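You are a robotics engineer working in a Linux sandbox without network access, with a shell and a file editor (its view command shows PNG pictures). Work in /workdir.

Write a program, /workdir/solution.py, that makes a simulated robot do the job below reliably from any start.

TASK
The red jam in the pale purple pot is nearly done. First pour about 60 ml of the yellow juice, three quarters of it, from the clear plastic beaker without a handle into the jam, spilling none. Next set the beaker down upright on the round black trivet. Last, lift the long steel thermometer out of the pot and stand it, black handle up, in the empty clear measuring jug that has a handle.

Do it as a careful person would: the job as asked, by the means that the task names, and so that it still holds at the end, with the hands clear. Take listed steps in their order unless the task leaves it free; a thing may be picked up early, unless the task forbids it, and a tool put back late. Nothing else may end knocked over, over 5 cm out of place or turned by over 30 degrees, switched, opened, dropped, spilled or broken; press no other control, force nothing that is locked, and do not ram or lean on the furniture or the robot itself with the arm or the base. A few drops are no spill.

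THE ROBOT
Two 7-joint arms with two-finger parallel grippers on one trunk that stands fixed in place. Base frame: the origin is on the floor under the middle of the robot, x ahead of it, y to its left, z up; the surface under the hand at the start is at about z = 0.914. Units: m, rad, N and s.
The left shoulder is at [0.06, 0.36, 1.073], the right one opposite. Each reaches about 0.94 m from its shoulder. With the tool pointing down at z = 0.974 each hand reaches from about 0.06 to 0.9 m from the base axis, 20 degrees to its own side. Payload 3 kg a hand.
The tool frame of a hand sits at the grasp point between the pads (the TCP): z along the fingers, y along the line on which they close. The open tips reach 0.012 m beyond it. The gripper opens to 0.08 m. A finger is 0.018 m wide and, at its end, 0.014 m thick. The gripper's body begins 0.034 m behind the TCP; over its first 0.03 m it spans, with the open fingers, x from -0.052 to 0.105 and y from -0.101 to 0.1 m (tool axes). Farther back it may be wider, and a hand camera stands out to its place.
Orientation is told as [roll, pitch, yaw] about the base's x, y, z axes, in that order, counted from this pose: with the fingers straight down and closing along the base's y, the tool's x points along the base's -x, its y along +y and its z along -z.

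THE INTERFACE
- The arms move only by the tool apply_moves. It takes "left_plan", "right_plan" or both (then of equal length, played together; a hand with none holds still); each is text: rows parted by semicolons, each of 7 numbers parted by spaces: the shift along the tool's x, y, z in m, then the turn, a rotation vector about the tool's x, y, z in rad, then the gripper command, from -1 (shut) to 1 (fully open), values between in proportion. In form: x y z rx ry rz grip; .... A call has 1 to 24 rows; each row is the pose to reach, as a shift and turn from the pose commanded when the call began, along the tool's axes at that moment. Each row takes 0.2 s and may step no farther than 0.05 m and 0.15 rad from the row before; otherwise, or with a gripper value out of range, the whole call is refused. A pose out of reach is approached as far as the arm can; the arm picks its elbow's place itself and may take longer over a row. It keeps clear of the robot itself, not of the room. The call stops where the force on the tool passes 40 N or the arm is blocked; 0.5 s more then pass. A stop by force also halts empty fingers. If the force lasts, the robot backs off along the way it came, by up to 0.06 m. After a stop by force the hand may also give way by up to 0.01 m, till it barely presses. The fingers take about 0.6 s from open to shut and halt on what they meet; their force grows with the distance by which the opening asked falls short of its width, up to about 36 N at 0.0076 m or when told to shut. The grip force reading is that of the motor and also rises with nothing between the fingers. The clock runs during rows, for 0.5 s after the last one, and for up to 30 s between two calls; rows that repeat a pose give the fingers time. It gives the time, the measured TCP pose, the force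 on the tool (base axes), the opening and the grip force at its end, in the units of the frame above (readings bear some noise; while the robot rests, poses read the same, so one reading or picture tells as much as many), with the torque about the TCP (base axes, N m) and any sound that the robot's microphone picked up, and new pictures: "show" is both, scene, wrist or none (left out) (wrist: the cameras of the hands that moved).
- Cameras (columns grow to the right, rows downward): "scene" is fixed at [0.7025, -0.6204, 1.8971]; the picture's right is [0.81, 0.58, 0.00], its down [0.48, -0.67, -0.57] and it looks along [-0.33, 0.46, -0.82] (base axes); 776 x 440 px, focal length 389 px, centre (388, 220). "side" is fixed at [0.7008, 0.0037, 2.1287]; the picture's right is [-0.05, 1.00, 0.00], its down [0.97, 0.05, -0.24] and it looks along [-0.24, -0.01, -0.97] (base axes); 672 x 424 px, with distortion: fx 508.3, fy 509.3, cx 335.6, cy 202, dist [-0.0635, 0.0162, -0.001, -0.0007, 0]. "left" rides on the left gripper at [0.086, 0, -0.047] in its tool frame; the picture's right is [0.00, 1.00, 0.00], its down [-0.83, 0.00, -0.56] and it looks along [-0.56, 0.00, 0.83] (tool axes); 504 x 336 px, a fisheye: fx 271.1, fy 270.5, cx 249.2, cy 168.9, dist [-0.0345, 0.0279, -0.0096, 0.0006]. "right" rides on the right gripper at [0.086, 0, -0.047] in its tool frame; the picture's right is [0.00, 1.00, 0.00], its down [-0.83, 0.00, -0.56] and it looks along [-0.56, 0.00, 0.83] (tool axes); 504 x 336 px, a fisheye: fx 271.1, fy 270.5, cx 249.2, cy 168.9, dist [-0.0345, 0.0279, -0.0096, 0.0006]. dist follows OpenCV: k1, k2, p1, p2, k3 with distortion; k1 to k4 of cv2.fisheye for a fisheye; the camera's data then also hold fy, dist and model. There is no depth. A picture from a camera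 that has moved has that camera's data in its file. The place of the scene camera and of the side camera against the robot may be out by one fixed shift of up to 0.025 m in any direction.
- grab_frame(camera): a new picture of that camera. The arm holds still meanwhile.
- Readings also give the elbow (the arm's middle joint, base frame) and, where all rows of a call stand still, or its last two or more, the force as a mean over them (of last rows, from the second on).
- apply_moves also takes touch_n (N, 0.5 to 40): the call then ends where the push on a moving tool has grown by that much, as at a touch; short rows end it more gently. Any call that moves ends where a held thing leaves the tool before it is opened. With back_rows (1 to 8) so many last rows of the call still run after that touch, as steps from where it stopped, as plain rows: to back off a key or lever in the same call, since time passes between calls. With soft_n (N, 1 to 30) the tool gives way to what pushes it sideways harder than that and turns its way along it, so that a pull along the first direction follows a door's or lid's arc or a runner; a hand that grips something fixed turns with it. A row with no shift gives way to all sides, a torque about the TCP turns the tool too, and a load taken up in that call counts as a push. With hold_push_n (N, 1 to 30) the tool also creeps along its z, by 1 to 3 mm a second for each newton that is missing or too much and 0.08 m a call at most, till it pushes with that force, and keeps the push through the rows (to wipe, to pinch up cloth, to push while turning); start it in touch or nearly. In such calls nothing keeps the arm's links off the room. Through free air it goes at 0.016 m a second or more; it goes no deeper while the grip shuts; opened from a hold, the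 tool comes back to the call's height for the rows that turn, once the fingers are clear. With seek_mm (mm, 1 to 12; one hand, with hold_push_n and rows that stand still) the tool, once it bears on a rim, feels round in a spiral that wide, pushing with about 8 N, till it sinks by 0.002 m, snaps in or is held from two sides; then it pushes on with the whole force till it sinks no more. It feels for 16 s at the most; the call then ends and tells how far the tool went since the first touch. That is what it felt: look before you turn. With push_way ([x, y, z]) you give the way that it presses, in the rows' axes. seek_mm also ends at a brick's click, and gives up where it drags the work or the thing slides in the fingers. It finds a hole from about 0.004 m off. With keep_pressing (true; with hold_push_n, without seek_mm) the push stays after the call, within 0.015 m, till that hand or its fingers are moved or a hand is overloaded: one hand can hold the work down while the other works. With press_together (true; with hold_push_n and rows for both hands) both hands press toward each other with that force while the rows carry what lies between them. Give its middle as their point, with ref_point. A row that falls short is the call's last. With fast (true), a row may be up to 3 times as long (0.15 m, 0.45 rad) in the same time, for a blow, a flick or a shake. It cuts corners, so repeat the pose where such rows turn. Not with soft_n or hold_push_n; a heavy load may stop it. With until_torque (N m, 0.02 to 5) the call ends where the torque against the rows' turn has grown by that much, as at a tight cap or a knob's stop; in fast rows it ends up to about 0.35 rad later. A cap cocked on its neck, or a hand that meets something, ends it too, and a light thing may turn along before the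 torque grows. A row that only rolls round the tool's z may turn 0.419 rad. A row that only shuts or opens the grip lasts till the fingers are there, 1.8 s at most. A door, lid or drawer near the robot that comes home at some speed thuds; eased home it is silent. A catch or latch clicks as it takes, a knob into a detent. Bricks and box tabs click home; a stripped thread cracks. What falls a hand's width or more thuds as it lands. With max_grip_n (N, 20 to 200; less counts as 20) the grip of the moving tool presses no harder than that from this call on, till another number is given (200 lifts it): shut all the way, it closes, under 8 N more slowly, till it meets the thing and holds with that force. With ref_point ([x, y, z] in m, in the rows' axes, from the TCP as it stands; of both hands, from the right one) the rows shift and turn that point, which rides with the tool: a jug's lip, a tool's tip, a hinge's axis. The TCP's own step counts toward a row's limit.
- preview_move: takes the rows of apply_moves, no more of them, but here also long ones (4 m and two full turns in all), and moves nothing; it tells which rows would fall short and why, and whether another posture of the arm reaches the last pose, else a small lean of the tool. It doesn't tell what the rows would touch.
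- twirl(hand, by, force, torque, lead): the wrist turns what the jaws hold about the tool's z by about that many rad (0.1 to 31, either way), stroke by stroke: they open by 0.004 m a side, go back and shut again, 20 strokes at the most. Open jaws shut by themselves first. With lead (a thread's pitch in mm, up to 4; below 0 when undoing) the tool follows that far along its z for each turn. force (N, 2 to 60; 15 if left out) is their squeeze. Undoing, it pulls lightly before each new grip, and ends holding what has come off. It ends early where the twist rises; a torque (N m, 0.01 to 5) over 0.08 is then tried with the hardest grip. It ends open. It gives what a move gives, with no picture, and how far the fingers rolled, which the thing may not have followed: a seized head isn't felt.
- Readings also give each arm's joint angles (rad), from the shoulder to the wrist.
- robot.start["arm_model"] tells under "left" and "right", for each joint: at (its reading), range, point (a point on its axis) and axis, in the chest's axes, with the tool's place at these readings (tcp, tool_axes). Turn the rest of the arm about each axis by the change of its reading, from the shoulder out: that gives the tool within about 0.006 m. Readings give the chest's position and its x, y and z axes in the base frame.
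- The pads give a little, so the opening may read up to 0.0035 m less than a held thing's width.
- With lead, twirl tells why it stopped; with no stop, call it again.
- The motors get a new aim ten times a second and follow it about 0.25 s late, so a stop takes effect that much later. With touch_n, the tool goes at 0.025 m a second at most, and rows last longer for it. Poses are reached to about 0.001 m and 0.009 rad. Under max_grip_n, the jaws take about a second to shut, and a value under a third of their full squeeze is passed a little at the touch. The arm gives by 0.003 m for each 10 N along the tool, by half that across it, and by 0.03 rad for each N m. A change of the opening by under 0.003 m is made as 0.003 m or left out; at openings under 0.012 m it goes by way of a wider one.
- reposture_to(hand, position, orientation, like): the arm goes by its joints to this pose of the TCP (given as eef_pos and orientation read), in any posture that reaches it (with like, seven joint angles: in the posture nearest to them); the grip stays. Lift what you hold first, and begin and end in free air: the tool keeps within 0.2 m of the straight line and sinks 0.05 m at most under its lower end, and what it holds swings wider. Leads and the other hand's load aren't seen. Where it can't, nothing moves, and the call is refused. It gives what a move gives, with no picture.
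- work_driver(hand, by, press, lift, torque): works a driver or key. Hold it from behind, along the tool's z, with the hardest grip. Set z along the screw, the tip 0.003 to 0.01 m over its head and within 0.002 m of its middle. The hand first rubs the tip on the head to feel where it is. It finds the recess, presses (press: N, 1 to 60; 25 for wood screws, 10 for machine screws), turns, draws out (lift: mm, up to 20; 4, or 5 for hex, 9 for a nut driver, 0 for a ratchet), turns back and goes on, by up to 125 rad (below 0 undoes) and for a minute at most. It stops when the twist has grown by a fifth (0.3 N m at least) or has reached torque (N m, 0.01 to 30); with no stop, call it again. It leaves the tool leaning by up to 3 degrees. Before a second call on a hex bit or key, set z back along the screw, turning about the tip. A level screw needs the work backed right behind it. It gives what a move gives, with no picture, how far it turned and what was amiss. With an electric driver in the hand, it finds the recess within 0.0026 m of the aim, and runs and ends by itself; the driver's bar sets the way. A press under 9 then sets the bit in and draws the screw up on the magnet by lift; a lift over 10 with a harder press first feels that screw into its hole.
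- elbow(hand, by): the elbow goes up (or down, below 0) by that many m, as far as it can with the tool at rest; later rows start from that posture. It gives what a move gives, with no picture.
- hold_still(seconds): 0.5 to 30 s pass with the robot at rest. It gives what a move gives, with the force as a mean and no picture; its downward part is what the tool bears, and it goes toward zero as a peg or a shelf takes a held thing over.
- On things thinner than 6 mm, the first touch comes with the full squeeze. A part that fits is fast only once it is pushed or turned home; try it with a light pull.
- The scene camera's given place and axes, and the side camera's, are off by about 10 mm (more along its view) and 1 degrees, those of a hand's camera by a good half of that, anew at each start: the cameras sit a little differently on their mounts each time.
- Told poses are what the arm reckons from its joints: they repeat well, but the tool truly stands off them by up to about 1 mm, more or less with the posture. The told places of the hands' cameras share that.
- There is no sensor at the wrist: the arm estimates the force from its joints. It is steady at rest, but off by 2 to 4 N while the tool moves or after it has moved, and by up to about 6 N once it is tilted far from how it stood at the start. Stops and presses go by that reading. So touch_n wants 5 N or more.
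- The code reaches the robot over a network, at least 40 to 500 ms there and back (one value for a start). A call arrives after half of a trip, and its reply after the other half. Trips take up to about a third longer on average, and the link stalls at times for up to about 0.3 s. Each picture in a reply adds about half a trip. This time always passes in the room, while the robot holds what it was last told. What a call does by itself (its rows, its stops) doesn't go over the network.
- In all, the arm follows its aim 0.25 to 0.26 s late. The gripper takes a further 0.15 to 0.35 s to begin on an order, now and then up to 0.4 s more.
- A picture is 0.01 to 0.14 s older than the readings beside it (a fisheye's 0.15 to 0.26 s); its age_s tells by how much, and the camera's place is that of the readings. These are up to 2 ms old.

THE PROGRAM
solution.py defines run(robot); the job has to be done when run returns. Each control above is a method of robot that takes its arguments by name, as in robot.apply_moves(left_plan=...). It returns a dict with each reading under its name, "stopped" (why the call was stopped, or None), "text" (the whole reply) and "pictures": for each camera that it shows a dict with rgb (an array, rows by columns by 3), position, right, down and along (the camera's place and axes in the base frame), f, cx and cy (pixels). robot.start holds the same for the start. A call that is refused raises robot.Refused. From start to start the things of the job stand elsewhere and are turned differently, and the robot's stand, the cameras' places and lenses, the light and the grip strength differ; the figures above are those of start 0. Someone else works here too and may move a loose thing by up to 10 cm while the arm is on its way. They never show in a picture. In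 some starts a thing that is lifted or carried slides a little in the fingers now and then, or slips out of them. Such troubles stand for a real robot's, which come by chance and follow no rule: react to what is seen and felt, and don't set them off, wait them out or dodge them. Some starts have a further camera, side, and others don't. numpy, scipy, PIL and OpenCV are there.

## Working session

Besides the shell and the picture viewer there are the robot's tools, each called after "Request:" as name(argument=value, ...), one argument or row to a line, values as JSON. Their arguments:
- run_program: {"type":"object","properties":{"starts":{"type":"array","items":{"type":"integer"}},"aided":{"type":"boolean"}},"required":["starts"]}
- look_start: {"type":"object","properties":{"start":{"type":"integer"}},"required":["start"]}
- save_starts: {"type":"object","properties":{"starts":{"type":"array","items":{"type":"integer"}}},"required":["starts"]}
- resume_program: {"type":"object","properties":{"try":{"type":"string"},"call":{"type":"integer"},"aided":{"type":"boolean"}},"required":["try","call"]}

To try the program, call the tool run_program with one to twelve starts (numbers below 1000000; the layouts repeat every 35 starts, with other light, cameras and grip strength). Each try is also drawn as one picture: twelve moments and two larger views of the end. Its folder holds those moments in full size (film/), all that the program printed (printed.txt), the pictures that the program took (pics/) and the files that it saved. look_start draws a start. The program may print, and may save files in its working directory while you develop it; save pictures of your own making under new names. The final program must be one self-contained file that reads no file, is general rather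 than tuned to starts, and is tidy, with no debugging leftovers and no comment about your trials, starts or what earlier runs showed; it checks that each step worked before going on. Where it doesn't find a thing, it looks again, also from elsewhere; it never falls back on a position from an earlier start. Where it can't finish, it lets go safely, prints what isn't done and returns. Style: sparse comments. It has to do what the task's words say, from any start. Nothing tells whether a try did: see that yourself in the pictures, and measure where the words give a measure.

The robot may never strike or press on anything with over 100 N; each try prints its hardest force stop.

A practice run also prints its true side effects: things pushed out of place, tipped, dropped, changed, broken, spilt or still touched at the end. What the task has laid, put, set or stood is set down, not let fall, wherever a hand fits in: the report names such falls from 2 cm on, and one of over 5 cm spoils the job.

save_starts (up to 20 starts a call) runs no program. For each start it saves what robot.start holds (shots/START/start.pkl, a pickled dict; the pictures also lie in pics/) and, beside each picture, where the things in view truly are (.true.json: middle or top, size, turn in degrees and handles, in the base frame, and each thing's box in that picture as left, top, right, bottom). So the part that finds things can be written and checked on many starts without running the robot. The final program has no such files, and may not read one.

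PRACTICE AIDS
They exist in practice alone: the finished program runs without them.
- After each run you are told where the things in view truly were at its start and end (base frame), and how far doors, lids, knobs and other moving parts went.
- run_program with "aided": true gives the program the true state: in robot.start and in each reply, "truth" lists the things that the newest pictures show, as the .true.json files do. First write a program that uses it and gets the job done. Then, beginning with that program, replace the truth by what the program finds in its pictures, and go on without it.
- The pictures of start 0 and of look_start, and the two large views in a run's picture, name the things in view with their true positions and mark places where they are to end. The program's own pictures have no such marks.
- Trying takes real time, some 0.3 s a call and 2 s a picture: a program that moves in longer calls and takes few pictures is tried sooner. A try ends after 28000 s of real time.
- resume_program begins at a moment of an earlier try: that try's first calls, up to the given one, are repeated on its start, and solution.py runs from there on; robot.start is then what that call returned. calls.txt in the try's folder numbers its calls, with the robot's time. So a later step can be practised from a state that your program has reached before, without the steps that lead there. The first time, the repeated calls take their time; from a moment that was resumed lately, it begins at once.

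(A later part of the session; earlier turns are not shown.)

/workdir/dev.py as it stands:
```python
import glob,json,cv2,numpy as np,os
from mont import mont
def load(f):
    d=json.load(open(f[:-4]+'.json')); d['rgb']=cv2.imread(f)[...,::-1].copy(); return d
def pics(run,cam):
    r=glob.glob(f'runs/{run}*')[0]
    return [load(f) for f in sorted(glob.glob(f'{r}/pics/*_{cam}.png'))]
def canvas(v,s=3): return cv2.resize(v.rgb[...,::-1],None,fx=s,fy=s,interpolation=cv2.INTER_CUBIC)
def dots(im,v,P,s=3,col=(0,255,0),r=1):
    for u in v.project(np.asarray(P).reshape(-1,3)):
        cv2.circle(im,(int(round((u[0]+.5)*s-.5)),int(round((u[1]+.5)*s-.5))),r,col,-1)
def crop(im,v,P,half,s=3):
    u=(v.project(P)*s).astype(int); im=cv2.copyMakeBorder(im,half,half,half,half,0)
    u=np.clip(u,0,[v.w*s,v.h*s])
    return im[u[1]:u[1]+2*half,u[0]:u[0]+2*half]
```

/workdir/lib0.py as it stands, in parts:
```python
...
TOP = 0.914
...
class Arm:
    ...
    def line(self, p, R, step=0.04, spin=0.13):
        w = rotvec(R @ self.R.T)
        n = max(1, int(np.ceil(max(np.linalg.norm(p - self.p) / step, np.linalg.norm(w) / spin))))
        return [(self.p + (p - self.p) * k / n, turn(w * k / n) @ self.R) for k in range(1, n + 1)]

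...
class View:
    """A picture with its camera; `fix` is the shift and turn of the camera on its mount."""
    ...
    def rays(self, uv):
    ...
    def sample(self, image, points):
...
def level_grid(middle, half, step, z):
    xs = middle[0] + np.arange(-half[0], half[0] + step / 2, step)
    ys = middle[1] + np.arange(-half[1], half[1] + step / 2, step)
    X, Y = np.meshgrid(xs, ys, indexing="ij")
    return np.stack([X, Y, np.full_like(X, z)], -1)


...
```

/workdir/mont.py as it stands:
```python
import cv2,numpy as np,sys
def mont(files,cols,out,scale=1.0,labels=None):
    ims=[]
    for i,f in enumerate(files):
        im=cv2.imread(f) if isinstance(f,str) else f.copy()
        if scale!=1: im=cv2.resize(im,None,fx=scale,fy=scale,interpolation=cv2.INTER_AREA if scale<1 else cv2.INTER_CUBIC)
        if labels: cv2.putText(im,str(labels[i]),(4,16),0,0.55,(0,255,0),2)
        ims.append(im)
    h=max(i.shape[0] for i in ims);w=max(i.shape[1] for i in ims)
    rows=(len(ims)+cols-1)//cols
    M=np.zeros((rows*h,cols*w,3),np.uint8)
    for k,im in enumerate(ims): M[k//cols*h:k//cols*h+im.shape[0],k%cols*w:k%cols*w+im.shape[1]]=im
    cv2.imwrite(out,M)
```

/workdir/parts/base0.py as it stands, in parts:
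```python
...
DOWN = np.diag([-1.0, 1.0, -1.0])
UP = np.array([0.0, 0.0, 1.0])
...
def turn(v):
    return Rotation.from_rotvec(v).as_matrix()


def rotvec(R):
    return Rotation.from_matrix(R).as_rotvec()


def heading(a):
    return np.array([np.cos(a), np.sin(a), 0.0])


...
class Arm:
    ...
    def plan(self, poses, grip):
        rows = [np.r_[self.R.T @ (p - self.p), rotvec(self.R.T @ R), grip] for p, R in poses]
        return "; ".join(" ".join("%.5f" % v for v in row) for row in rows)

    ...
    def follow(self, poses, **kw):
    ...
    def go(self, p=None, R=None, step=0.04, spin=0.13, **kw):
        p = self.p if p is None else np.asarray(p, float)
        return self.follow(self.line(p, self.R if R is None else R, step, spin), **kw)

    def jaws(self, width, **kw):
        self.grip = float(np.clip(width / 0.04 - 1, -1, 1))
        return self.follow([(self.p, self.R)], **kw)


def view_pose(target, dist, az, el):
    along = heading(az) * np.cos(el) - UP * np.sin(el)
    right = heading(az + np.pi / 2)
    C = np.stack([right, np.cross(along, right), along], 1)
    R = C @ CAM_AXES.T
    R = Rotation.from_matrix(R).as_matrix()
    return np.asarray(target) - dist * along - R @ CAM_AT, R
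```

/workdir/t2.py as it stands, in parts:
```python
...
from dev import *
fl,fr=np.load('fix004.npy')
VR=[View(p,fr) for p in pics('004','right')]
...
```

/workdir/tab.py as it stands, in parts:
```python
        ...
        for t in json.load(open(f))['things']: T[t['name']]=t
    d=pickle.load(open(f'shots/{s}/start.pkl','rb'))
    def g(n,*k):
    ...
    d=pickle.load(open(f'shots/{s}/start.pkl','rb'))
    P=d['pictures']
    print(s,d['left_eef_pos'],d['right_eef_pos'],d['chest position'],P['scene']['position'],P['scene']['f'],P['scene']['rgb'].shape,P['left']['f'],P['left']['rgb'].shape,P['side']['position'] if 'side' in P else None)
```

View /workdir/v/a.png

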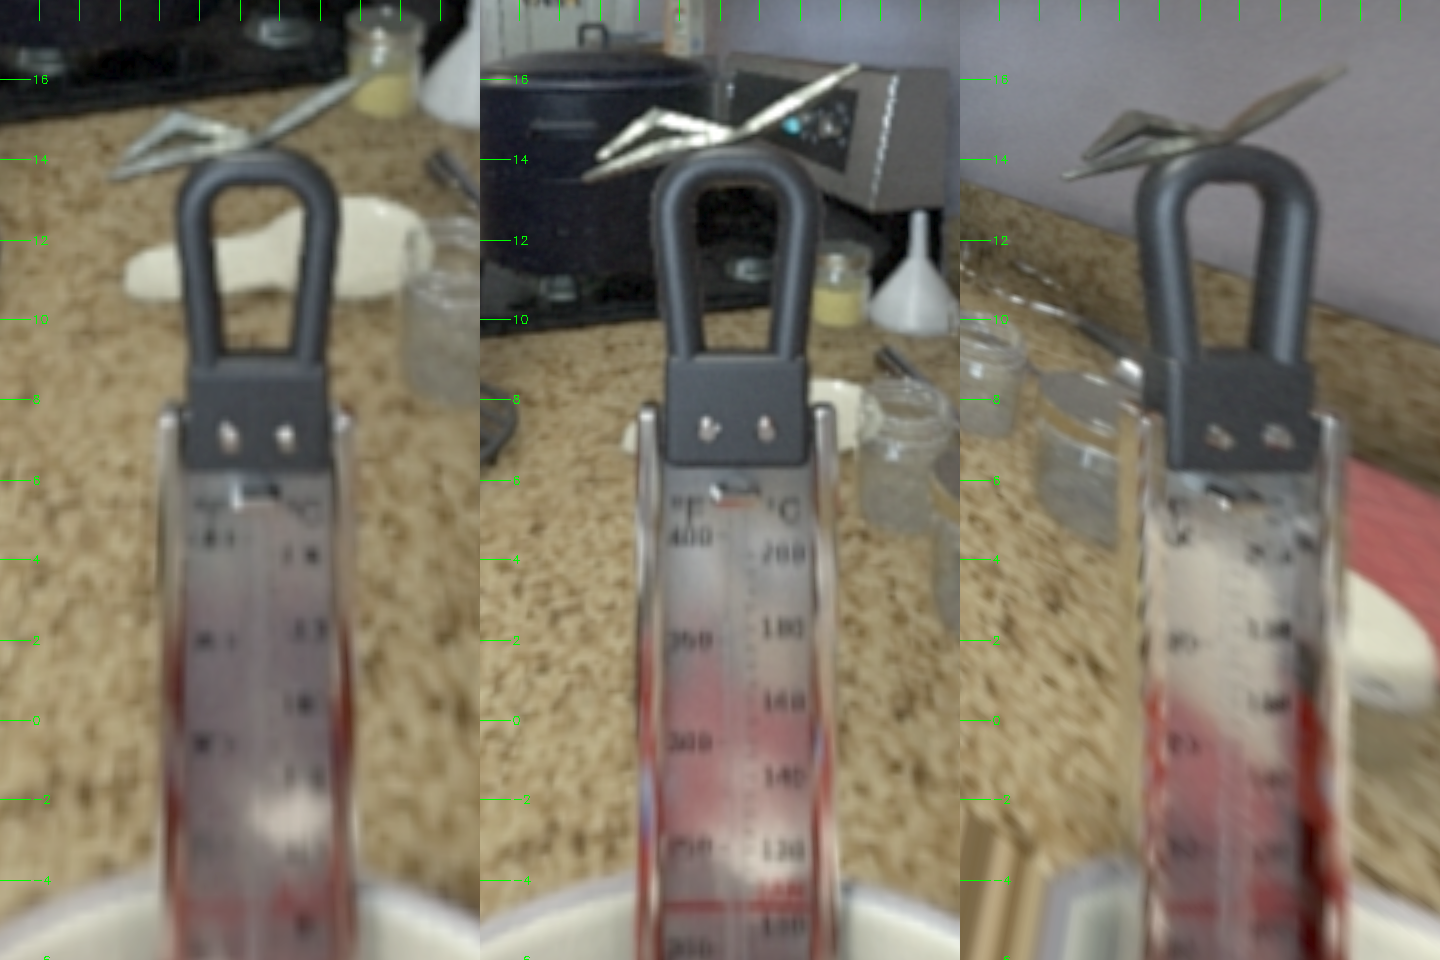

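View /workdir/v/b.png

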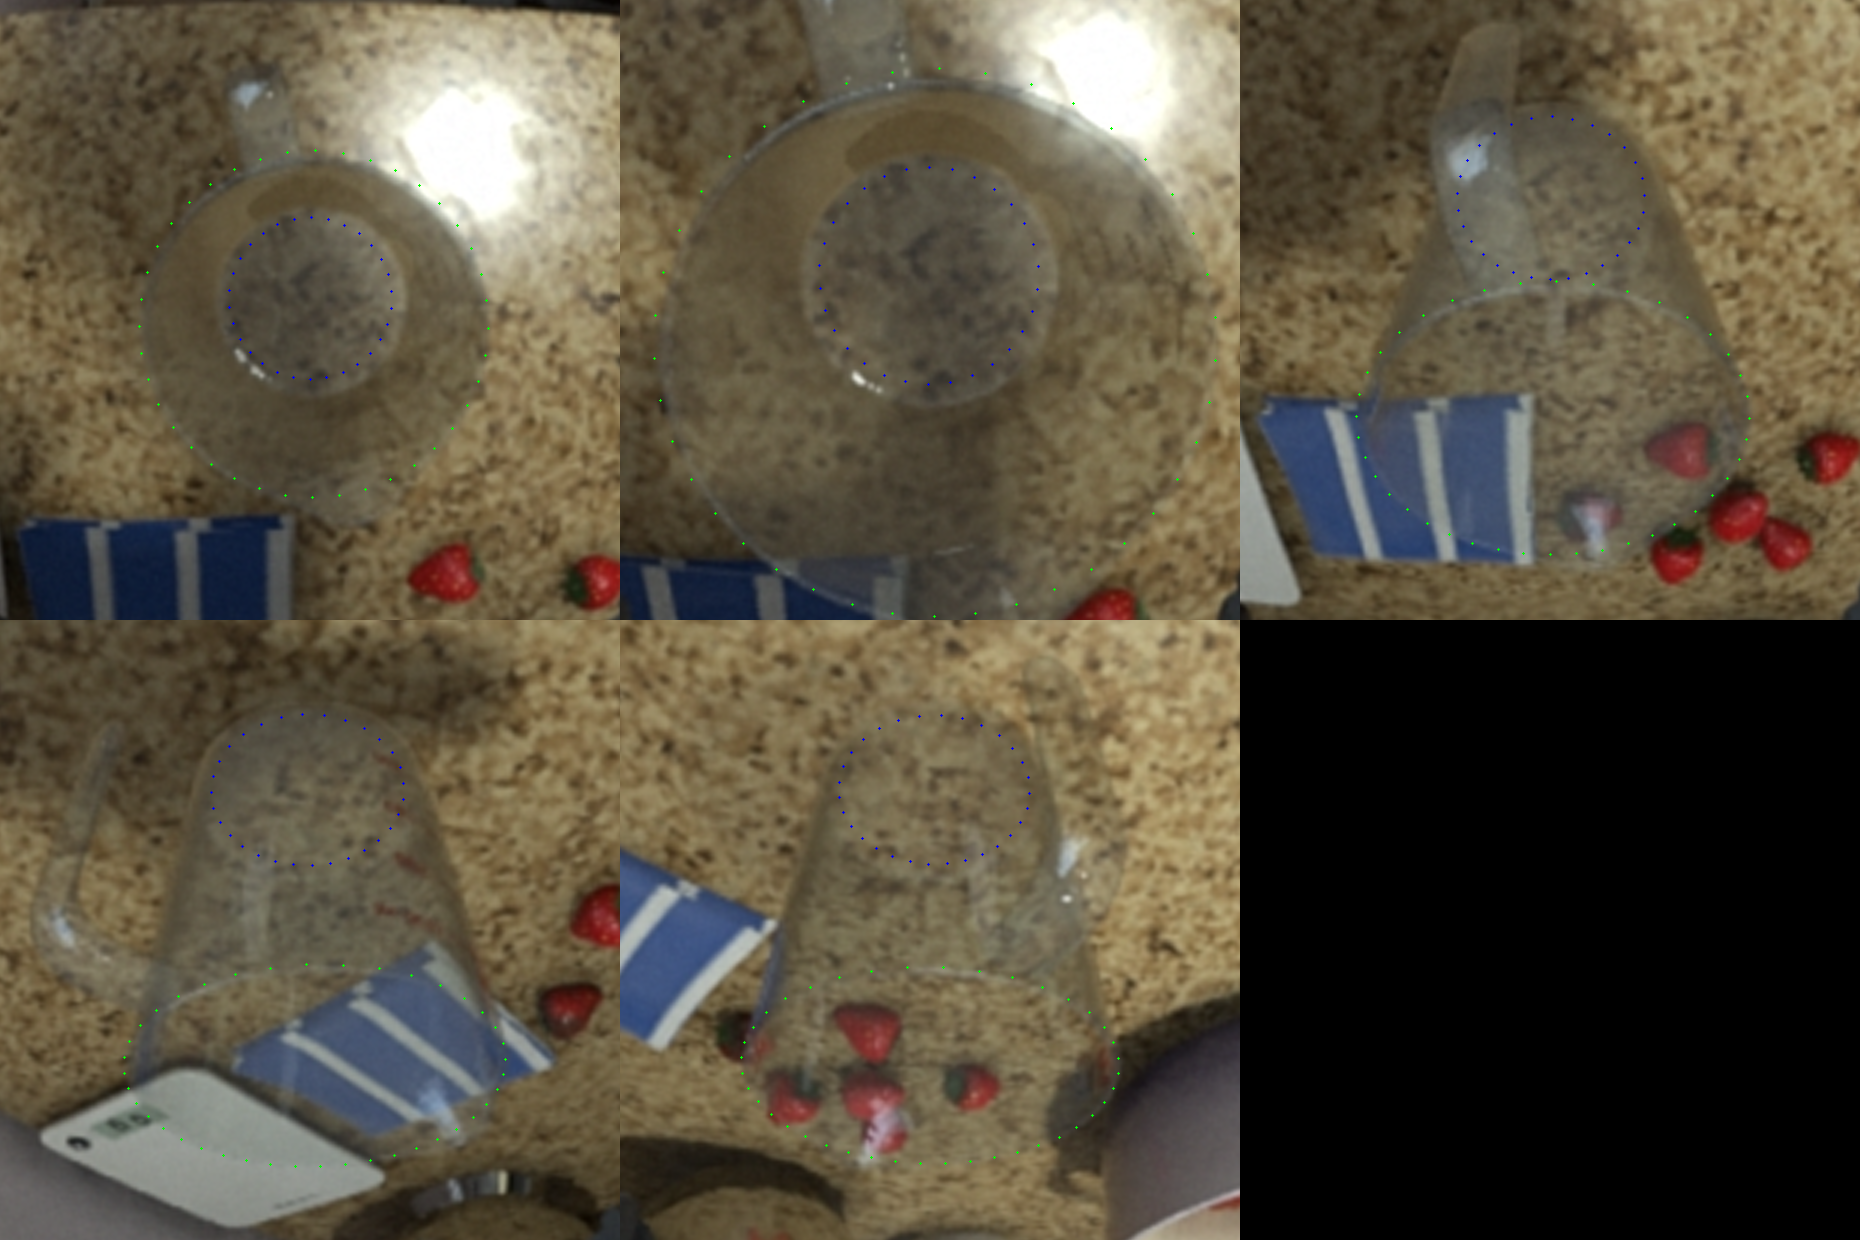

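```bash
cd /workdir; cat > t3.py <<'E'
from lib0 import *
from dev import *
import pickle
# counter layout per start from left+right+side ortho
ims=[]
for s in [0,4,7,8,21,33]:
    d=pickle.load(open(f'shots/{s}/start.pkl','rb'))
    g=level_grid([0.55,0.05],(0.45,0.95),0.003,TOP)
    v=View(d['pictures']['left']);im,ok=v.sample(v.rgb,g)
    v=View(d['pictures']['right']);im2,ok2=v.sample(v.rgb,g)
    v=View(d['pictures']['side']);im3,ok3=v.sample(v.rgb,g)
    m=ok&(g[...,1]>0.05);im3[m]=im[m];m=ok2&(g[...,1]<=0.05);im3[m]=im2[m]
    im=im3[::-1,::-1,::-1].copy()
    for k in range(2,10): y=int((1.0-k*.1)/.003);cv2.line(im,(0,y),(12,y),(0,255,0));cv2.putText(im,str(k),(14,y+4),0,.4,(0,255,0))
    for k in range(-8,10): x=int((1.0-k*.1)/.003);cv2.line(im,(x,290),(x,300),(0,255,0));cv2.putText(im,str(k),(x-5,286),0,.4,(0,255,0))
    ims.append(im)
mont(ims,3,'v/a.png',1,[0,4,7,8,21,33])
fl,fr=np.load('fix004.npy')
VR=[View(p,fr) for p in pics('004','right')]
mont([cv2.imread('shots/0/pics/000_scene.png')[0:320,520:776],cv2.imread('shots/0/pics/000_side.png')[330:424,200:672],VR[7].rgb[200:,:,::-1],VR[8].rgb[200:,:,::-1]][0:1]+[np.vstack([np.pad(cv2.imread('shots/0/pics/000_side.png')[344:424,200:672],((0,0),(0,32),(0,0))),VR[7].rgb[216:,:,::-1],VR[8].rgb[216:,:,::-1]])],2,'v/b.png',2)
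E
python3 t3.py
```

```text
(no output)
```

View /workdir/v/a.png

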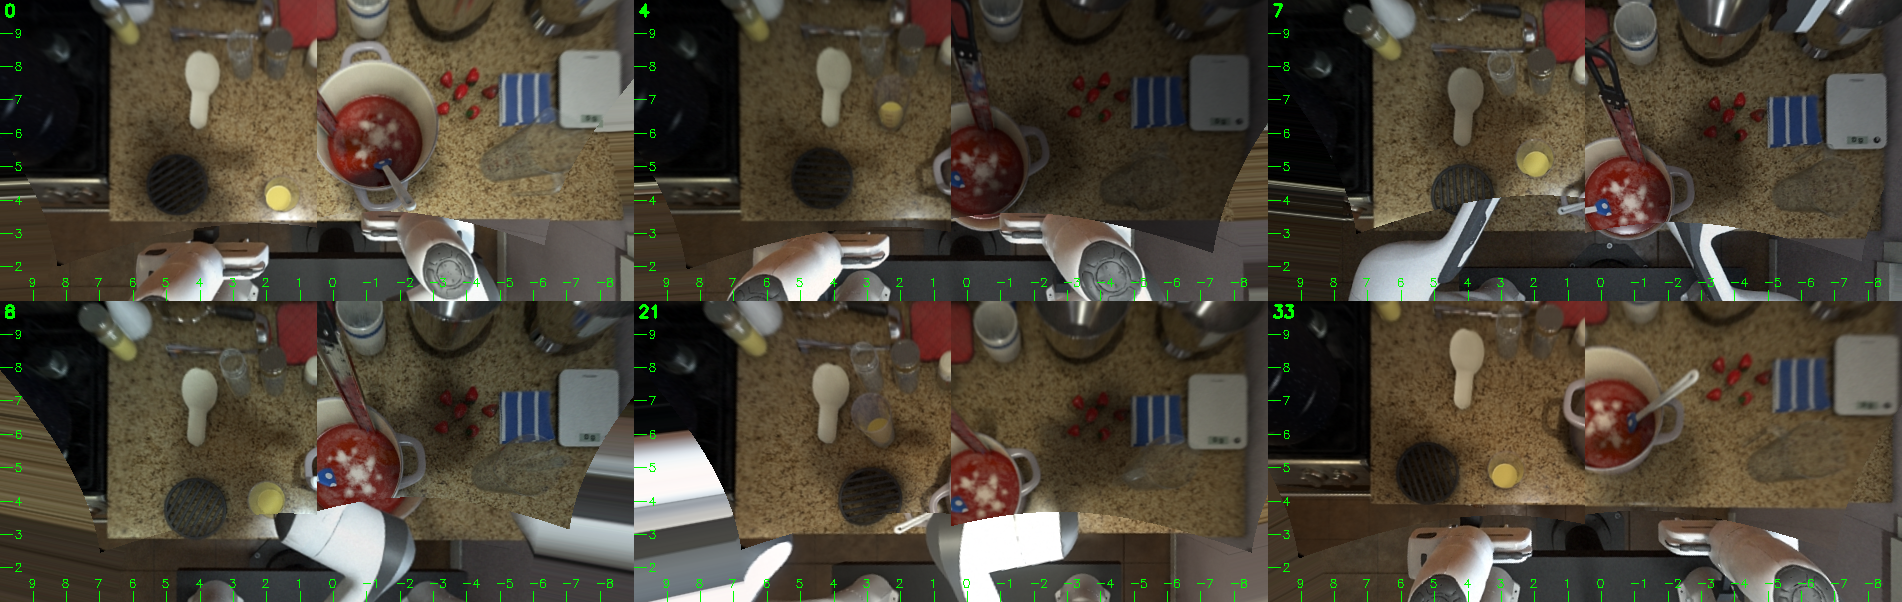

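View /workdir/v/b.png

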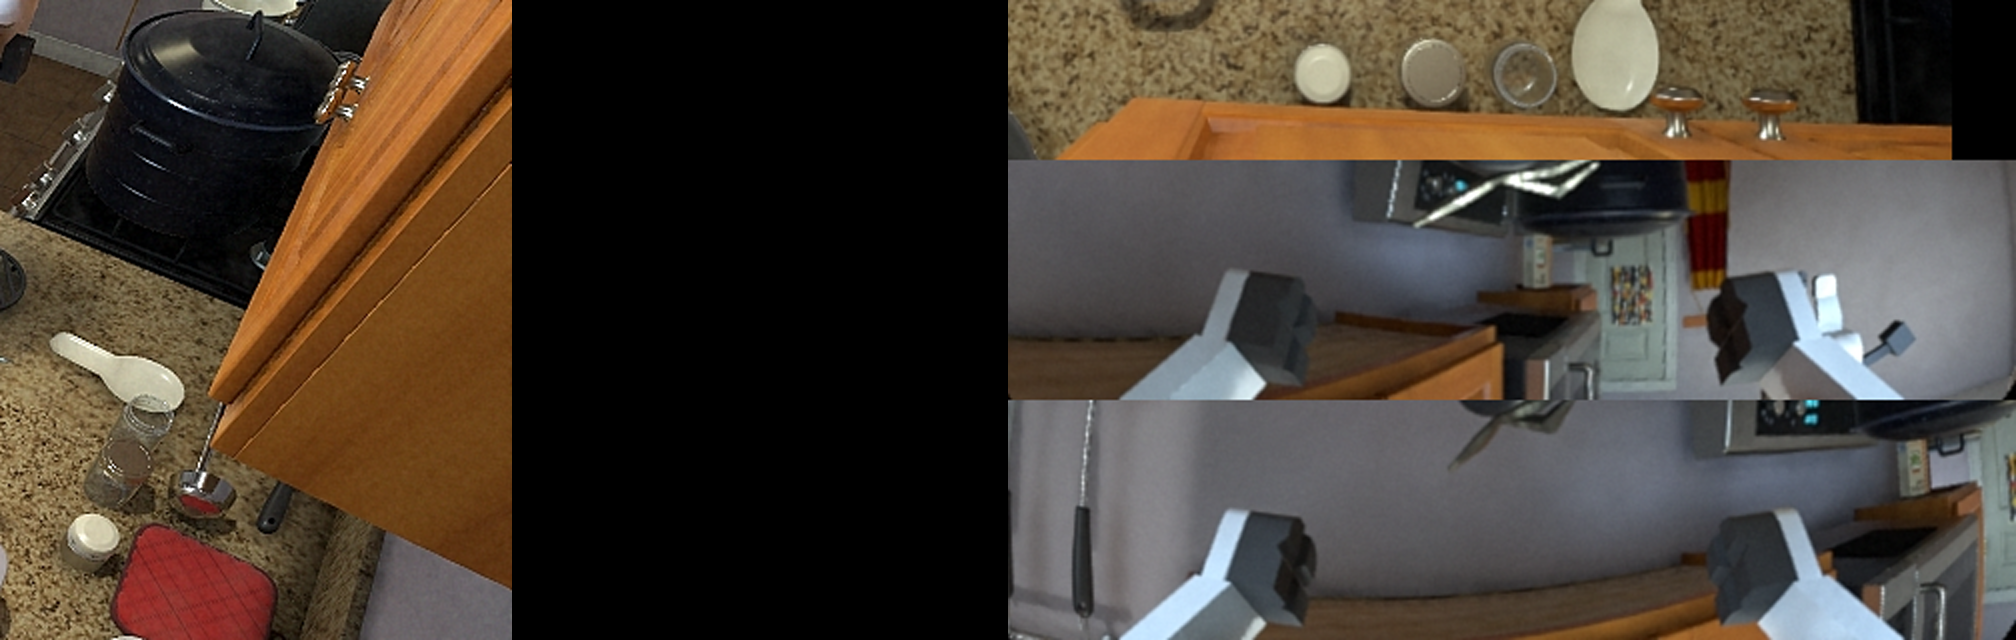

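```bash
cd /workdir; cat > t4.py <<'E'
from lib0 import *
from dev import *
import pickle
d=pickle.load(open(f'shots/0/start.pkl','rb'))
a=View(d['pictures']['scene']);b=View(d['pictures']['side'])
def tri(vs,us):
    A=0;B=0
    for v,u in zip(vs,us):
        r=v.rays(np.array(u,float));M=np.eye(3)-np.outer(r,r);A=A+M;B=B+M@v.at
    return np.linalg.solve(A,B)
print('door corner',tri([a,b],[(520+210/2,395/2),(200+(1130-1008)/2,344+98/2)]))
print('knob',tri([a,b],[(520+328/2,102/2),(200+(1677-1008)/2,344+95/2)]))
E
python3 t4.py; python3 - <<'E'
import json,glob
for s in range(35):
    T={}
    for f in glob.glob(f'/workdir/shots/{s}/pics/*.true.json'):
        for t in json.load(open(f))['things']: T[t['name']]=t
    print(s,[(k,T[k].get('centre')) for k in T if k in('open canning jar','jar lid','dial')][:1],T['measuring beaker']['centre'][:2],T['jam thermometer']['centre'][:2])
E
```

```text
door corner [ 0.78826592 -0.09236437  1.41049028]
knob [0.76332787 0.2508669  1.47856198]
0 [] [0.409, 0.172] [0.586, 0.004]
1 [('jar lid', [0.745, 0.13, 0.994])] [0.42, 0.203] [0.491, 0.046]
2 [('jar lid', [0.695, 0.13, 0.994])] [0.358, 0.117] [0.433, -0.029]
3 [] [0.35, 0.24] [0.519, -0.051]
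4 [] [0.642, 0.231] [0.619, -0.067]
5 [('jar lid', [0.745, 0.18, 0.994])] [0.386, 0.184] [0.563, 0.096]
6 [('jar lid', [0.745, 0.23, 0.994])] [0.408, 0.283] [0.557, 0.082]
7 [('jar lid', [0.745, 0.18, 0.994])] [0.509, 0.196] [0.536, -0.116]
8 [('jar lid', [0.745, 0.18, 0.994])] [0.4, 0.19] [0.611, -0.124]
9 [('jar lid', [0.745, 0.23, 0.994])] [0.333, 0.227] [0.525, 0.113]
10 [('jar lid', [0.745, 0.23, 0.994])] [0.616, 0.269] [0.549, -0.025]
11 [('jar lid', [0.695, 0.13, 0.994])] [0.401, 0.124] [0.257, -0.083]
12 [] [0.592, 0.244] [0.521, 0.103]
13 [] [0.359, 0.21] [0.573, -0.104]
14 [('jar lid', [0.745, 0.18, 0.994])] [0.461, 0.268] [0.398, -0.165]
15 [] [0.355, 0.175] [0.524, 0.068]
16 [] [0.436, 0.148] [0.581, -0.064]
17 [] [0.453, 0.242] [0.543, -0.096]
18 [('jar lid', [0.745, 0.23, 0.994])] [0.374, 0.398] [0.456, -0.137]
19 [('jar lid', [0.695, 0.23, 0.994])] [0.366, 0.237] [0.488, 0.083]
20 [('jar lid', [0.745, 0.18, 0.994])] [0.524, 0.187] [0.606, -0.116]
21 [('jar lid', [0.745, 0.18, 0.994])] [0.594, 0.254] [0.559, -0.063]
22 [('jar lid', [0.745, 0.18, 0.994])] [0.419, 0.215] [0.472, -0.189]
23 [('jar lid', [0.695, 0.23, 0.994])] [0.283, 0.243] [0.328, -0.129]
24 [('jar lid', [0.795, 0.18, 0.994])] [0.66, 0.141] [0.591, 0.024]
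25 [('jar lid', [0.695, 0.23, 0.994])] [0.35, 0.24] [0.317, 0.011]
26 [] [0.611, 0.251] [0.527, 0.015]
27 [('jar lid', [0.695, 0.23, 0.994])] [0.581, 0.265] [0.371, -0.156]
28 [('jar lid', [0.695, 0.18, 0.994])] [0.385, 0.27] [0.446, 0.042]
29 [('jar lid', [0.795, 0.23, 0.994])] [0.554, 0.273] [0.596, 0.068]
30 [('jar lid', [0.795, 0.18, 0.994])] [0.508, 0.195] [0.313, -0.054]
31 [] [0.332, 0.2] [0.258, -0.022]
32 [('jar lid', [0.795, 0.18, 0.994])] [0.566, 0.18] [0.575, 0.039]
33 [] [0.468, 0.285] [0.484, 0.04]
34 [('jar lid', [0.745, 0.18, 0.994])] [0.609, 0.239] [0.304, 0.013]
```

```bash
cd /workdir; cat > parts/exp2.py <<'E'

def run(robot):
    st = robot.start
    T = {}
    for t in st["truth"]:
        T.setdefault(t["name"], {}).update(t)
    L, Rr = Arm(robot, "left", st), Arm(robot, "right", st)
    b = np.array(T["measuring beaker"]["centre"]); b[2] = TOP
    pot = np.array(T["jam pot"]["centre"])
    d = np.radians
    def snap(a):
        robot.hold_still(seconds=0.5)
        r = robot.grab_frame(camera=a.side)
        return r
    Rr.go([0.42, -0.45, 1.32])
    L.go([0.40, 0.30, 1.32])
    for dist, az, el in [(0.35, 0, 70), (0.3, -50, 60), (0.3, 45, 60), (0.25, 45, 88)]:
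        L.go(*view_pose(b + [0, 0, 0.03], dist, d(az), d(el)))
        snap(L)
    u = heading(d(135)); a = -u; al = d(6.2)
    z = -(UP * np.cos(al) + a * np.sin(al)); y = -(a * np.cos(al) - UP * np.sin(al))
    R = np.stack([np.cross(y, z), y, z], 1)
    p = b + a * 0.040 + UP * 0.083
    L.jaws(0.04)
    L.go(p - 0.08 * z, R); snap(L)
    L.go(p, step=0.02); snap(L)
    L.jaws(0); print(L.last["text"]); snap(L)
    L.go(p + UP * 0.02, step=0.01); print(L.width, L.force); snap(L)
    L.go(p + UP * 0.17, step=0.03); print(L.width, L.force); snap(L)
    lip = b + u * 0.042 + UP * 0.102
    off = R.T @ (p - lip)
    def pose(th):
        Rt = turn(np.cross(UP, u) * th) @ R
        at = np.array([pot[0], pot[1], 1.085 + 0.1 * max(0, np.cos(th) - np.cos(d(65)))/0.6]) + 0.02 * u
        return at + Rt @ off, Rt
    L.go(*pose(0), step=0.03); snap(L)
    pv = robot.preview_move(left_plan=L.plan([pose(d(t)) for t in range(5, 81, 5)], -1))
    print(pv)
    L.follow([pose(d(t)) for t in range(5, 56, 5)]); snap(L)
    Rr.go(*view_pose(np.array([pot[0], pot[1], 1.1]), 0.3, d(60), d(45)))
    snap(Rr)
    for th in [60, 63, 66, 68, 70, 72, 74, 75]:
        L.go(*pose(d(th)), spin=0.01)
        print(th, L.joints, L.width, L.at - L.p, rotvec(L.axes @ L.R.T), L.last["stopped"], L.last["t"])
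        robot.grab_frame(camera="right"); robot.grab_frame(camera="left")
        robot.hold_still(seconds=2)
        robot.grab_frame(camera="right"); r = robot.grab_frame(camera="left")
        print([t for t in r["truth"] if "beaker" in t["name"]])
    robot.grab_frame(camera="scene")
    Rr.go([0.42, -0.45, 1.32], DOWN)
    L.follow([pose(d(t)) for t in range(70, -1, -5)]); snap(L)
    tr = np.array(T["trivet"]["top"])
    q = tr + (p - b)
    L.go([q[0], q[1], L.p[2]], R, step=0.03)
    L.go(q + UP * 0.01); snap(L)
    L.go(q - UP * 0.01, step=0.002, touch_n=5); print(L.last["text"], q)
    L.jaws(0.04)
    L.go(L.p - 0.08 * z)
    for dist, az, el in [(0.22, 45, 88), (0.22, 45, 50), (0.22, 0, 30)]:
        L.go(*view_pose(tr + [0, 0, 0.03], dist, d(az), d(el)))
        snap(L)
E
cat parts/base0.py parts/exp2.py > solution.py
```

```text
(no output)
```

Request:
run_program(
  starts=[0],
  aided=true,
)

```text
start 0: the program ran to its end; ended at 123 s after 113 calls; force stops 0; side effects: none; picture: runs/005_start0/film.png
truly, at the start (base frame, m): measuring beaker middle [0.409, 0.172, 0.965], turned -84.0 degrees; jam pot middle [0.549, -0.129, 0.975], turned 3.0 degrees; trivet top [0.448, 0.469, 0.932], turned -57.0 degrees; jam thermometer middle [0.586, 0.004, 1.08], turned -16.0 degrees; measuring jug top [0.501, -0.487, 0.918], turned -166.0 degrees; dotted spatula middle [0.448, -0.166, 1.015], turned 111.0 degrees; thermometer clip middle [0.59, 0.004, 1.024], turned to -7.7 degrees (shut -19.0, open 25.0)
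truly, at the end (base frame, m): measuring beaker middle [0.448, 0.47, 0.983], turned -84.0 degrees; jam pot middle [0.549, -0.129, 0.975], turned 3.0 degrees; trivet top [0.448, 0.469, 0.932], turned -57.0 degrees; jam thermometer middle [0.596, 0.002, 1.086], turned -20.0 degrees; measuring jug top [0.501, -0.487, 0.918], turned -166.0 degrees; trivet middle [0.448, 0.469, 0.923], turned -57.0 degrees; measuring jug middle [0.487, -0.491, 0.986], turned -166.0 degrees; drawer cabinet top drawer middle [0.564, 0.416, 0.766], slid to 0.0 (shut 0.0, open 0.4); front right burner knob middle [0.422, 0.791, 0.878], turned to 0.0 degrees (shut 0.0, open 165.0); spoon rest middle [0.725, 0.4, 0.928], turned -6.0 degrees; dotted spatula middle [0.448, -0.166, 1.015], turned 111.0 degrees
truly, parts that move: thermometer clip turns from -19 (shut) to 25 (open) degrees: -7.7 at the start, -7.7 to -7.7 on the way, -7.7 at the end; dial turns from 0 (shut) to 355 (open) degrees: 0 at the start, 0 to 0 on the way, 0 at the end; drawer cabinet top drawer slides from 0 (shut) to 400 (open) mm: 0 at the start, 0 to 0 on the way, 0 at the end; front right burner knob turns from 0 (shut) to 165 (open) degrees: 0 at the start, 0 to 0 on the way, 0 at the end; back right burner knob turns from 0 (shut) to 165 (open) degrees: 0 at the start, 0 to 0 on the way, 0 at the end

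STOP left None [ 0.5931 -0.1731  1.1739] [ 0.59284062 -0.17284062  1.16223029] t: 101.5
left_eef_pos: [0.5931, -0.1731, 1.1739]
left_orientation: [-0.064, -0.002, 0.789]
left_wrist_force: [0.0, 1.1, -1.4]
left_torque: [0.02, -0.18, 0.07]
left_grip_width: 0.0027
left_finger_force: 36.0
left_joint angles: [0.766, 0.862, 0.065, 0.504, -0.052, 1.71, 1.585]
left_elbow: [0.268, 0.1531, 1.216]
left hand out of reach, approached as far as the arm can: row 14 (row 14: the arm is stretched; short by 0.005 m and 0.087 rad)
right_eef_pos: [0.4147, -0.4524, 1.3214]
right_orientation: [0.002, 0.0, -0.019]
right_wrist_force: [-1.4, -0.5, 0.5]
right_torque: [0.01, -0.02, -0.01]
right_gr
STOP left stopped in row 7 (left hand): the force on the tool changed by as much as was asked; the commanded pose now lies on the row's line, as far along as the tool got [0.4764 0.4399 1.0151] [0.47628427 0.44071573 1.005     ] t: 112.0
left_eef_pos: [0.4764, 0.4399, 1.0151]
left_orientation: [0.104, 0.002, 0.782]
left_wrist_force: [1.2, 0.0, 0.9]
left_torque: [-0.04, -0.16, -0.06]
left_grip_width: 0.0027
left_finger_force: 35.9
left_joint angles: [0.239, -0.288, -0.391, 2.499, -0.23, 0.986, 0.782]
left_elbow: [0.0511, 0.394, 1.3982]
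right_eef_pos: [0.4147, -0.4527, 1.3214]
right_orientation: [0.002, 0.0, -0.019]
right_wrist_force: [-0.4, -0.4, 0.3]
right_torque: [0.17, 0.12, -0.13]
right_grip_width: 0.08
right_finger_force: 0.0
right_joint angles: [0.124, -0.553, -0.25, 1.941, -0.129, 1.738, -0.093]
right_elbow: [-0
t: 112.0
left_eef_pos: [0.4764, 0.4399, 1.0151]
left_orientation: [0.104, 0.002, 0.782]
left_wrist_force: [1.2, 0.0, 0.9]
left_torque: [-0.04, -0.16, -0.06]
left_grip_width: 0.0027
left_finger_force: 35.9
left_joint angles: [0.239, -0.288, -0.391, 2.499, -0.23, 0.986, 0.782]
left_elbow: [0.0511, 0.394, 1.3982]
right_eef_pos: [0.4147, -0.4527, 1.3214]
right_orientation: [0.002, 0.0, -0.019]
right_wrist_force: [-0.4, -0.4, 0.3]
right_torque: [0.17, 0.12, -0.13]
right_grip_width: 0.08
right_finger_force: 0.0
right_joint angles: [0.124, -0.553, -0.25, 1.941, -0.129, 1.738, -0.093]
right_elbow: [-0.0351, -0.3919, 1.384]
left joints allow a turn about the tool's z of: [5.061, -1.396]
chest position: [0.0001, -0.0001, 1.0728]
chest axes: [[1.0, 0.0, 0.0], [0.0, 1.0, 0.0], [0.0, 0.0, 1.0]]
stopped in row 7 (left hand): the force on the tool changed by as much as was asked; the commanded pose now lies on the row's line, as far along as the tool got [0.47628427 0.44071573 1.015     ]
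```

```bash
cd /workdir; grep -v -E "^(right|left|chest)_? ?(eef|orient|wrist|torque|grip|finger|joint|elbow|pos|axes)" runs/005_start0/printed.txt | cut -c1-900 | head -50; ls runs/005_start0/pics | grep png | tr '\n' ' '
```

```text
t: 23.7
left_mean force: [-0.01, 0.86, 0.91]
right_mean force: [-1.84, -0.26, -0.26]
0.003 [-0.5  1.6 -2.1]
0.003 [-0.3  0.4 -2.1]
STOP left None [ 0.575  -0.139   1.1625] [ 0.59284062 -0.17284062  1.16223029] t: 32.8
left hand out of reach, approached as far as the arm can: row 11 (row 11: the arm is stretched; short by 0.009 m and 0.0 rad)
{'stopped': None, 'text': 'left hand would fall short: row 1 (row 1: the arm is stretched; short by 0.038 m and 0.087 rad; another posture of the arm reaches the last pose)', 'left hand would fall short': 'row 1 (row 1: the arm is stretched; short by 0.038 m and 0.087 rad; another posture of the arm reaches the last pose)', 'truth': [{'name': 'measuring beaker', 'centre': [0.546, -0.11, 1.132], 'size': [0.088, 0.086, 0.102], 'yaw': -84.0, 'tilt': 1, 'foot_top_z': [1.08, 1.184]}, {'name': 'jam pot', 'centre': [0.549, -0.129, 0.975], 'size': [0.368, 0.274, 0.122], 'yaw': 3.0, 'tilt': 0, 'foot_top_z': [0.914, 1.036], 'handles': [[0.725, -0.107, 1.027], [0.373, -0.151, 1.027]]}, {'name': 'trivet', 'top': [0.448, 0.469, 0.932], 'size': [0.122, 0.122], 'yaw': -57.0}, {'name': 'jam thermometer', 'centre': [0.586, 0.004, 1.08], 'size': [0.07, 0.024, 0.327], 'yaw': -16.0, 'tilt': 8, 'foot_top_z':
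STOP left None [ 0.5756 -0.1403  1.1623] [ 0.57912074 -0.15912074  1.16643221] t: 35.0
left hand out of reach, approached as far as the arm can: row 1 (row 1: the arm is stretched; short by 0.038 m and 0.087 rad)
60 [ 0.508  0.223  0.257  1.957 -0.321  0.035  1.831] 0.003 [-0.00058432  0.00058432  0.00048896] [0.00140173 0.00423467 0.00159785] None 63.2
[{'name': 'measuring beaker', 'centre': [0.58, -0.16, 1.11], 'size': [0.088, 0.086, 0.102], 'yaw': -102.0, 'tilt': 58, 'foot_top_z': [1.031, 1.189]}]
63 [ 0.66   0.222  0.091  1.997 -0.288 -0.065  1.826] 0.003 [-6.52183126e-04  1.52183126e-04  3.45781785e-05] [0.00094567 0.00378262 0.00359849] None 67.8
[{'name': 'measuring beaker', 'centre': [0.579, -0.159, 1.105], 'size': [0.088, 0.086, 0.102], 'yaw': -104.0, 'tilt': 61, 'foot_top_z': [1.027, 1.183]}]
66 [ 0.806  0.227 -0.056  2.037 -0.19  -0.168  1.752] 0.003 [-0.00031509  0.00041509 -0.00048273] [ 0.00120987 -0.0016193   0.00360154] None 72.3
[{'name': 'measuring beaker', 'centre': [0.579, -0.159, 1.103], 'size': [0.088, 0.086, 0.102], 'yaw': -107.0, 'tilt': 65, 'foot_top_z': [1.026, 1.18]}]
68 [ 0.855  0.225 -0.108  2.056 -0.175 -0.218  1.744] 0.003 [-0.00043533  0.00073533 -0.00021155] [ 0.003263   -0.00097781  0.00160426] None 76.5
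[{'name': 'measuring beaker', 'centre': [0.579, -0.158, 1.105], 'size': [0.088, 0.086, 0.102], 'yaw': -109.0, 'tilt': 66, 'foot_top_z': [1.029, 1.182]}]
70 [ 0.871  0.229 -0.124  2.07  -0.164 -0.269  1.742] 0.003 [ 0.00028607  0.00021393 -0.00025641] [0.00107172 0.00390413 0.00159831] None 80.7
[{'name': 'measuring beaker', 'centre': [0.579, -0.158, 1.107], 'size': [0.088, 0.086, 0.102], 'yaw': -110.0, 'tilt': 68, 'foot_top_z': [1.032, 1.183]}]
72 [ 0.901  0.229 -0.152  2.086 -0.141 -0.316  1.723] 0.003 [-0.00045299  0.00025299 -0.00011531] [0.0024188  0.00525337 0.00159641] None 84.8
[{'name': 'measuring beaker', 'centre': [0.577, -0.157, 1.11], 'size': [0.088, 0.086, 0.102], 'yaw': -112.0, 'tilt': 70, 'foot_top_z': [1.035, 1.185]}]
74 [ 0.915  0.234 -0.166  2.103 -0.122 -0.379  1.709] 0.003 [-0.00055466  0.00065466 -0.00028635] [-0.00047101  0.00235704 -0.0003995 ] None 89.0
[{'name': 'measuring beaker', 'centre': [0.577, -0.157, 1.112], 'size': [0.088, 0.086, 0.102], 'yaw': -114.0, 'tilt': 72, 'foot_top_z': [1.038, 1.186]}]
75 [ 0.927  0.236 -0.176  2.108 -0.105 -0.398  1.691] 0.0027 [-4.21472674e-05  5.42147267e-04 -1.88355899e-04] [ 0.0047989   0.0005552  -0.00039248] None 92.8
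[{'name': 'measuring beaker', 'centre': [0.577, -0.156, 1.113], 'size': [0.088, 0.086, 0.102], 'yaw': -115.0, 'tilt': 73, 'foot_top_z': [1.039, 1.186]}]
STOP left None [ 0.5931 -0.1731  1.1739] [ 0.59284062 -0.17284062  1.16223029] t: 101.5
left hand out of reach, approached as far as the arm can: row 14 (row 14: the arm is stretched; short by 0.005 m and 0.087 rad)
right_gr
STOP left stopped in row 7 (left hand): the force on the tool changed by as much as was asked; the commanded pose now lies on the row's line, as far along as the tool got [0.4764 0.4399 1.0151] [0.47628427 0.44071573 1.005     ] t: 112.0
t: 112.0
stopped in row 7 (left hand): the force on the tool changed by as much as was asked; the commanded pose now lies on the row's line, as far along as the tool got [0.47628427 0.44071573 1.015     ]
000_left.png 000_right.png 000_scene.png 000_side.png 006_left.png 009_left.png 013_left.png 016_left.png 021_left.png 024_left.png 028_left.png 031_left.png 035_left.png 038_left.png 043_left.png 046_right.png 055_right.png 056_left.png 058_right.png 059_left.png 061_right.png 062_left.png 065_right.png 066_left.png 068_right.png 069_left.png 071_right.png 072_left.png 075_right.png 076_left.png 078_right.png 079_left.png 081_right.png 082_left.png 085_right.png 086_left.png 088_right.png 089_left.png 091_right.png 092_left.png 095_right.png 096_left.png 098_right.png 099_left.png 101_right.png 102_left.png 105_right.png 106_left.png 107_scene.png 112_left.png 117_left.png 124_left.png 127_left.png 131_left.png 
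```

View /workdir/runs/005_start0/film.png

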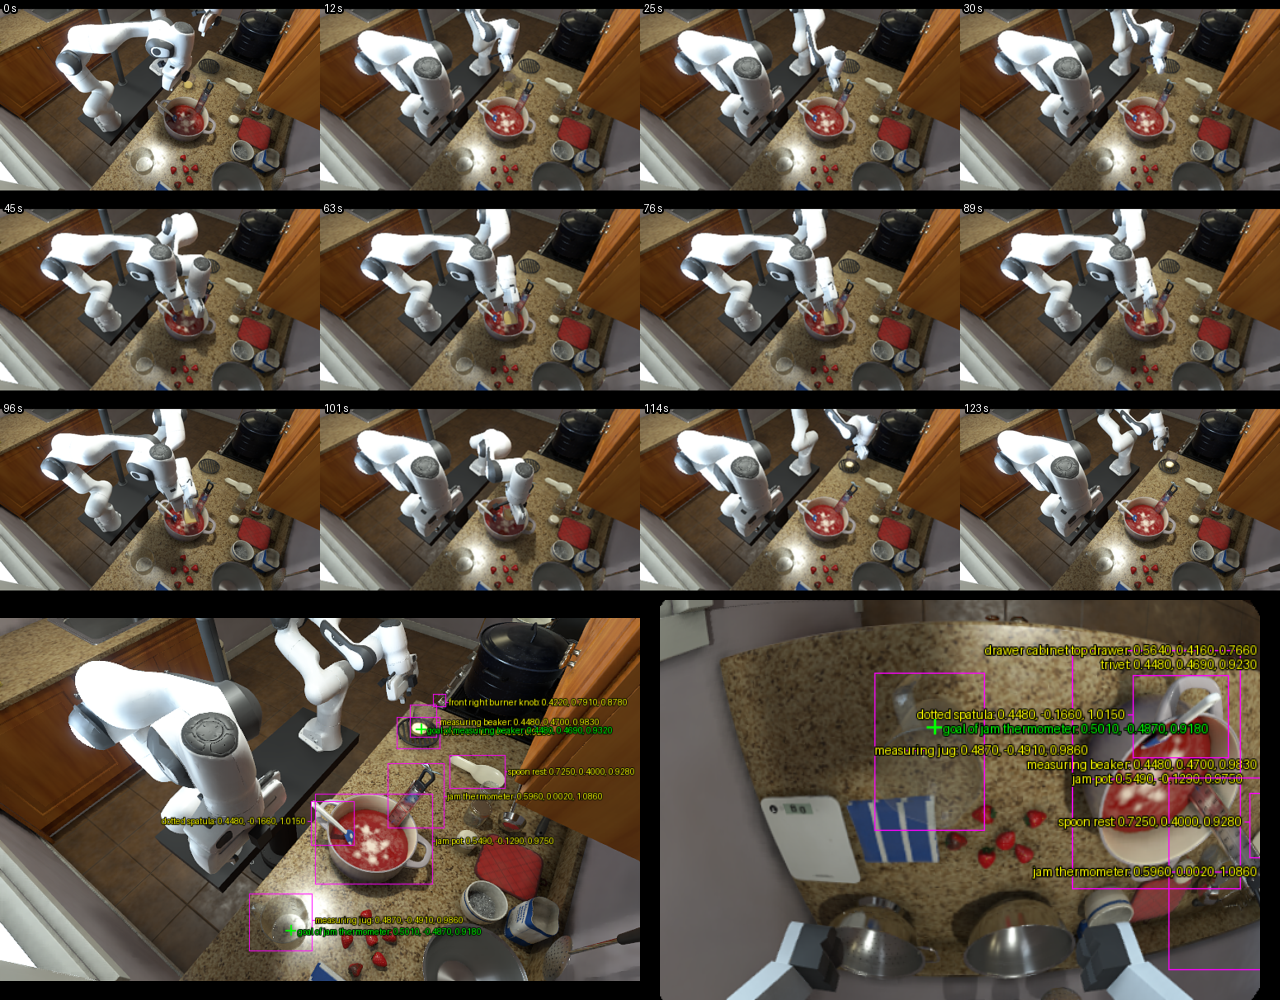

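```bash
cd /workdir; python3 -c "
from mont import *
d='runs/005_start0/pics/'
n=['024','028','035','043','059','072','082','086','092','096','102','106','112','117','124','127']
mont([d+k+'_left.png' for k in n],4,'v/a.png',1,n)
n=['046','058','071','078','081','085','088','091','095','098','101','105']
mont([cv2.imread(d+k+'_right.png')[60:280,140:380] for k in n],6,'v/b.png',1.4,n)
"
```

```text
(no output)
```

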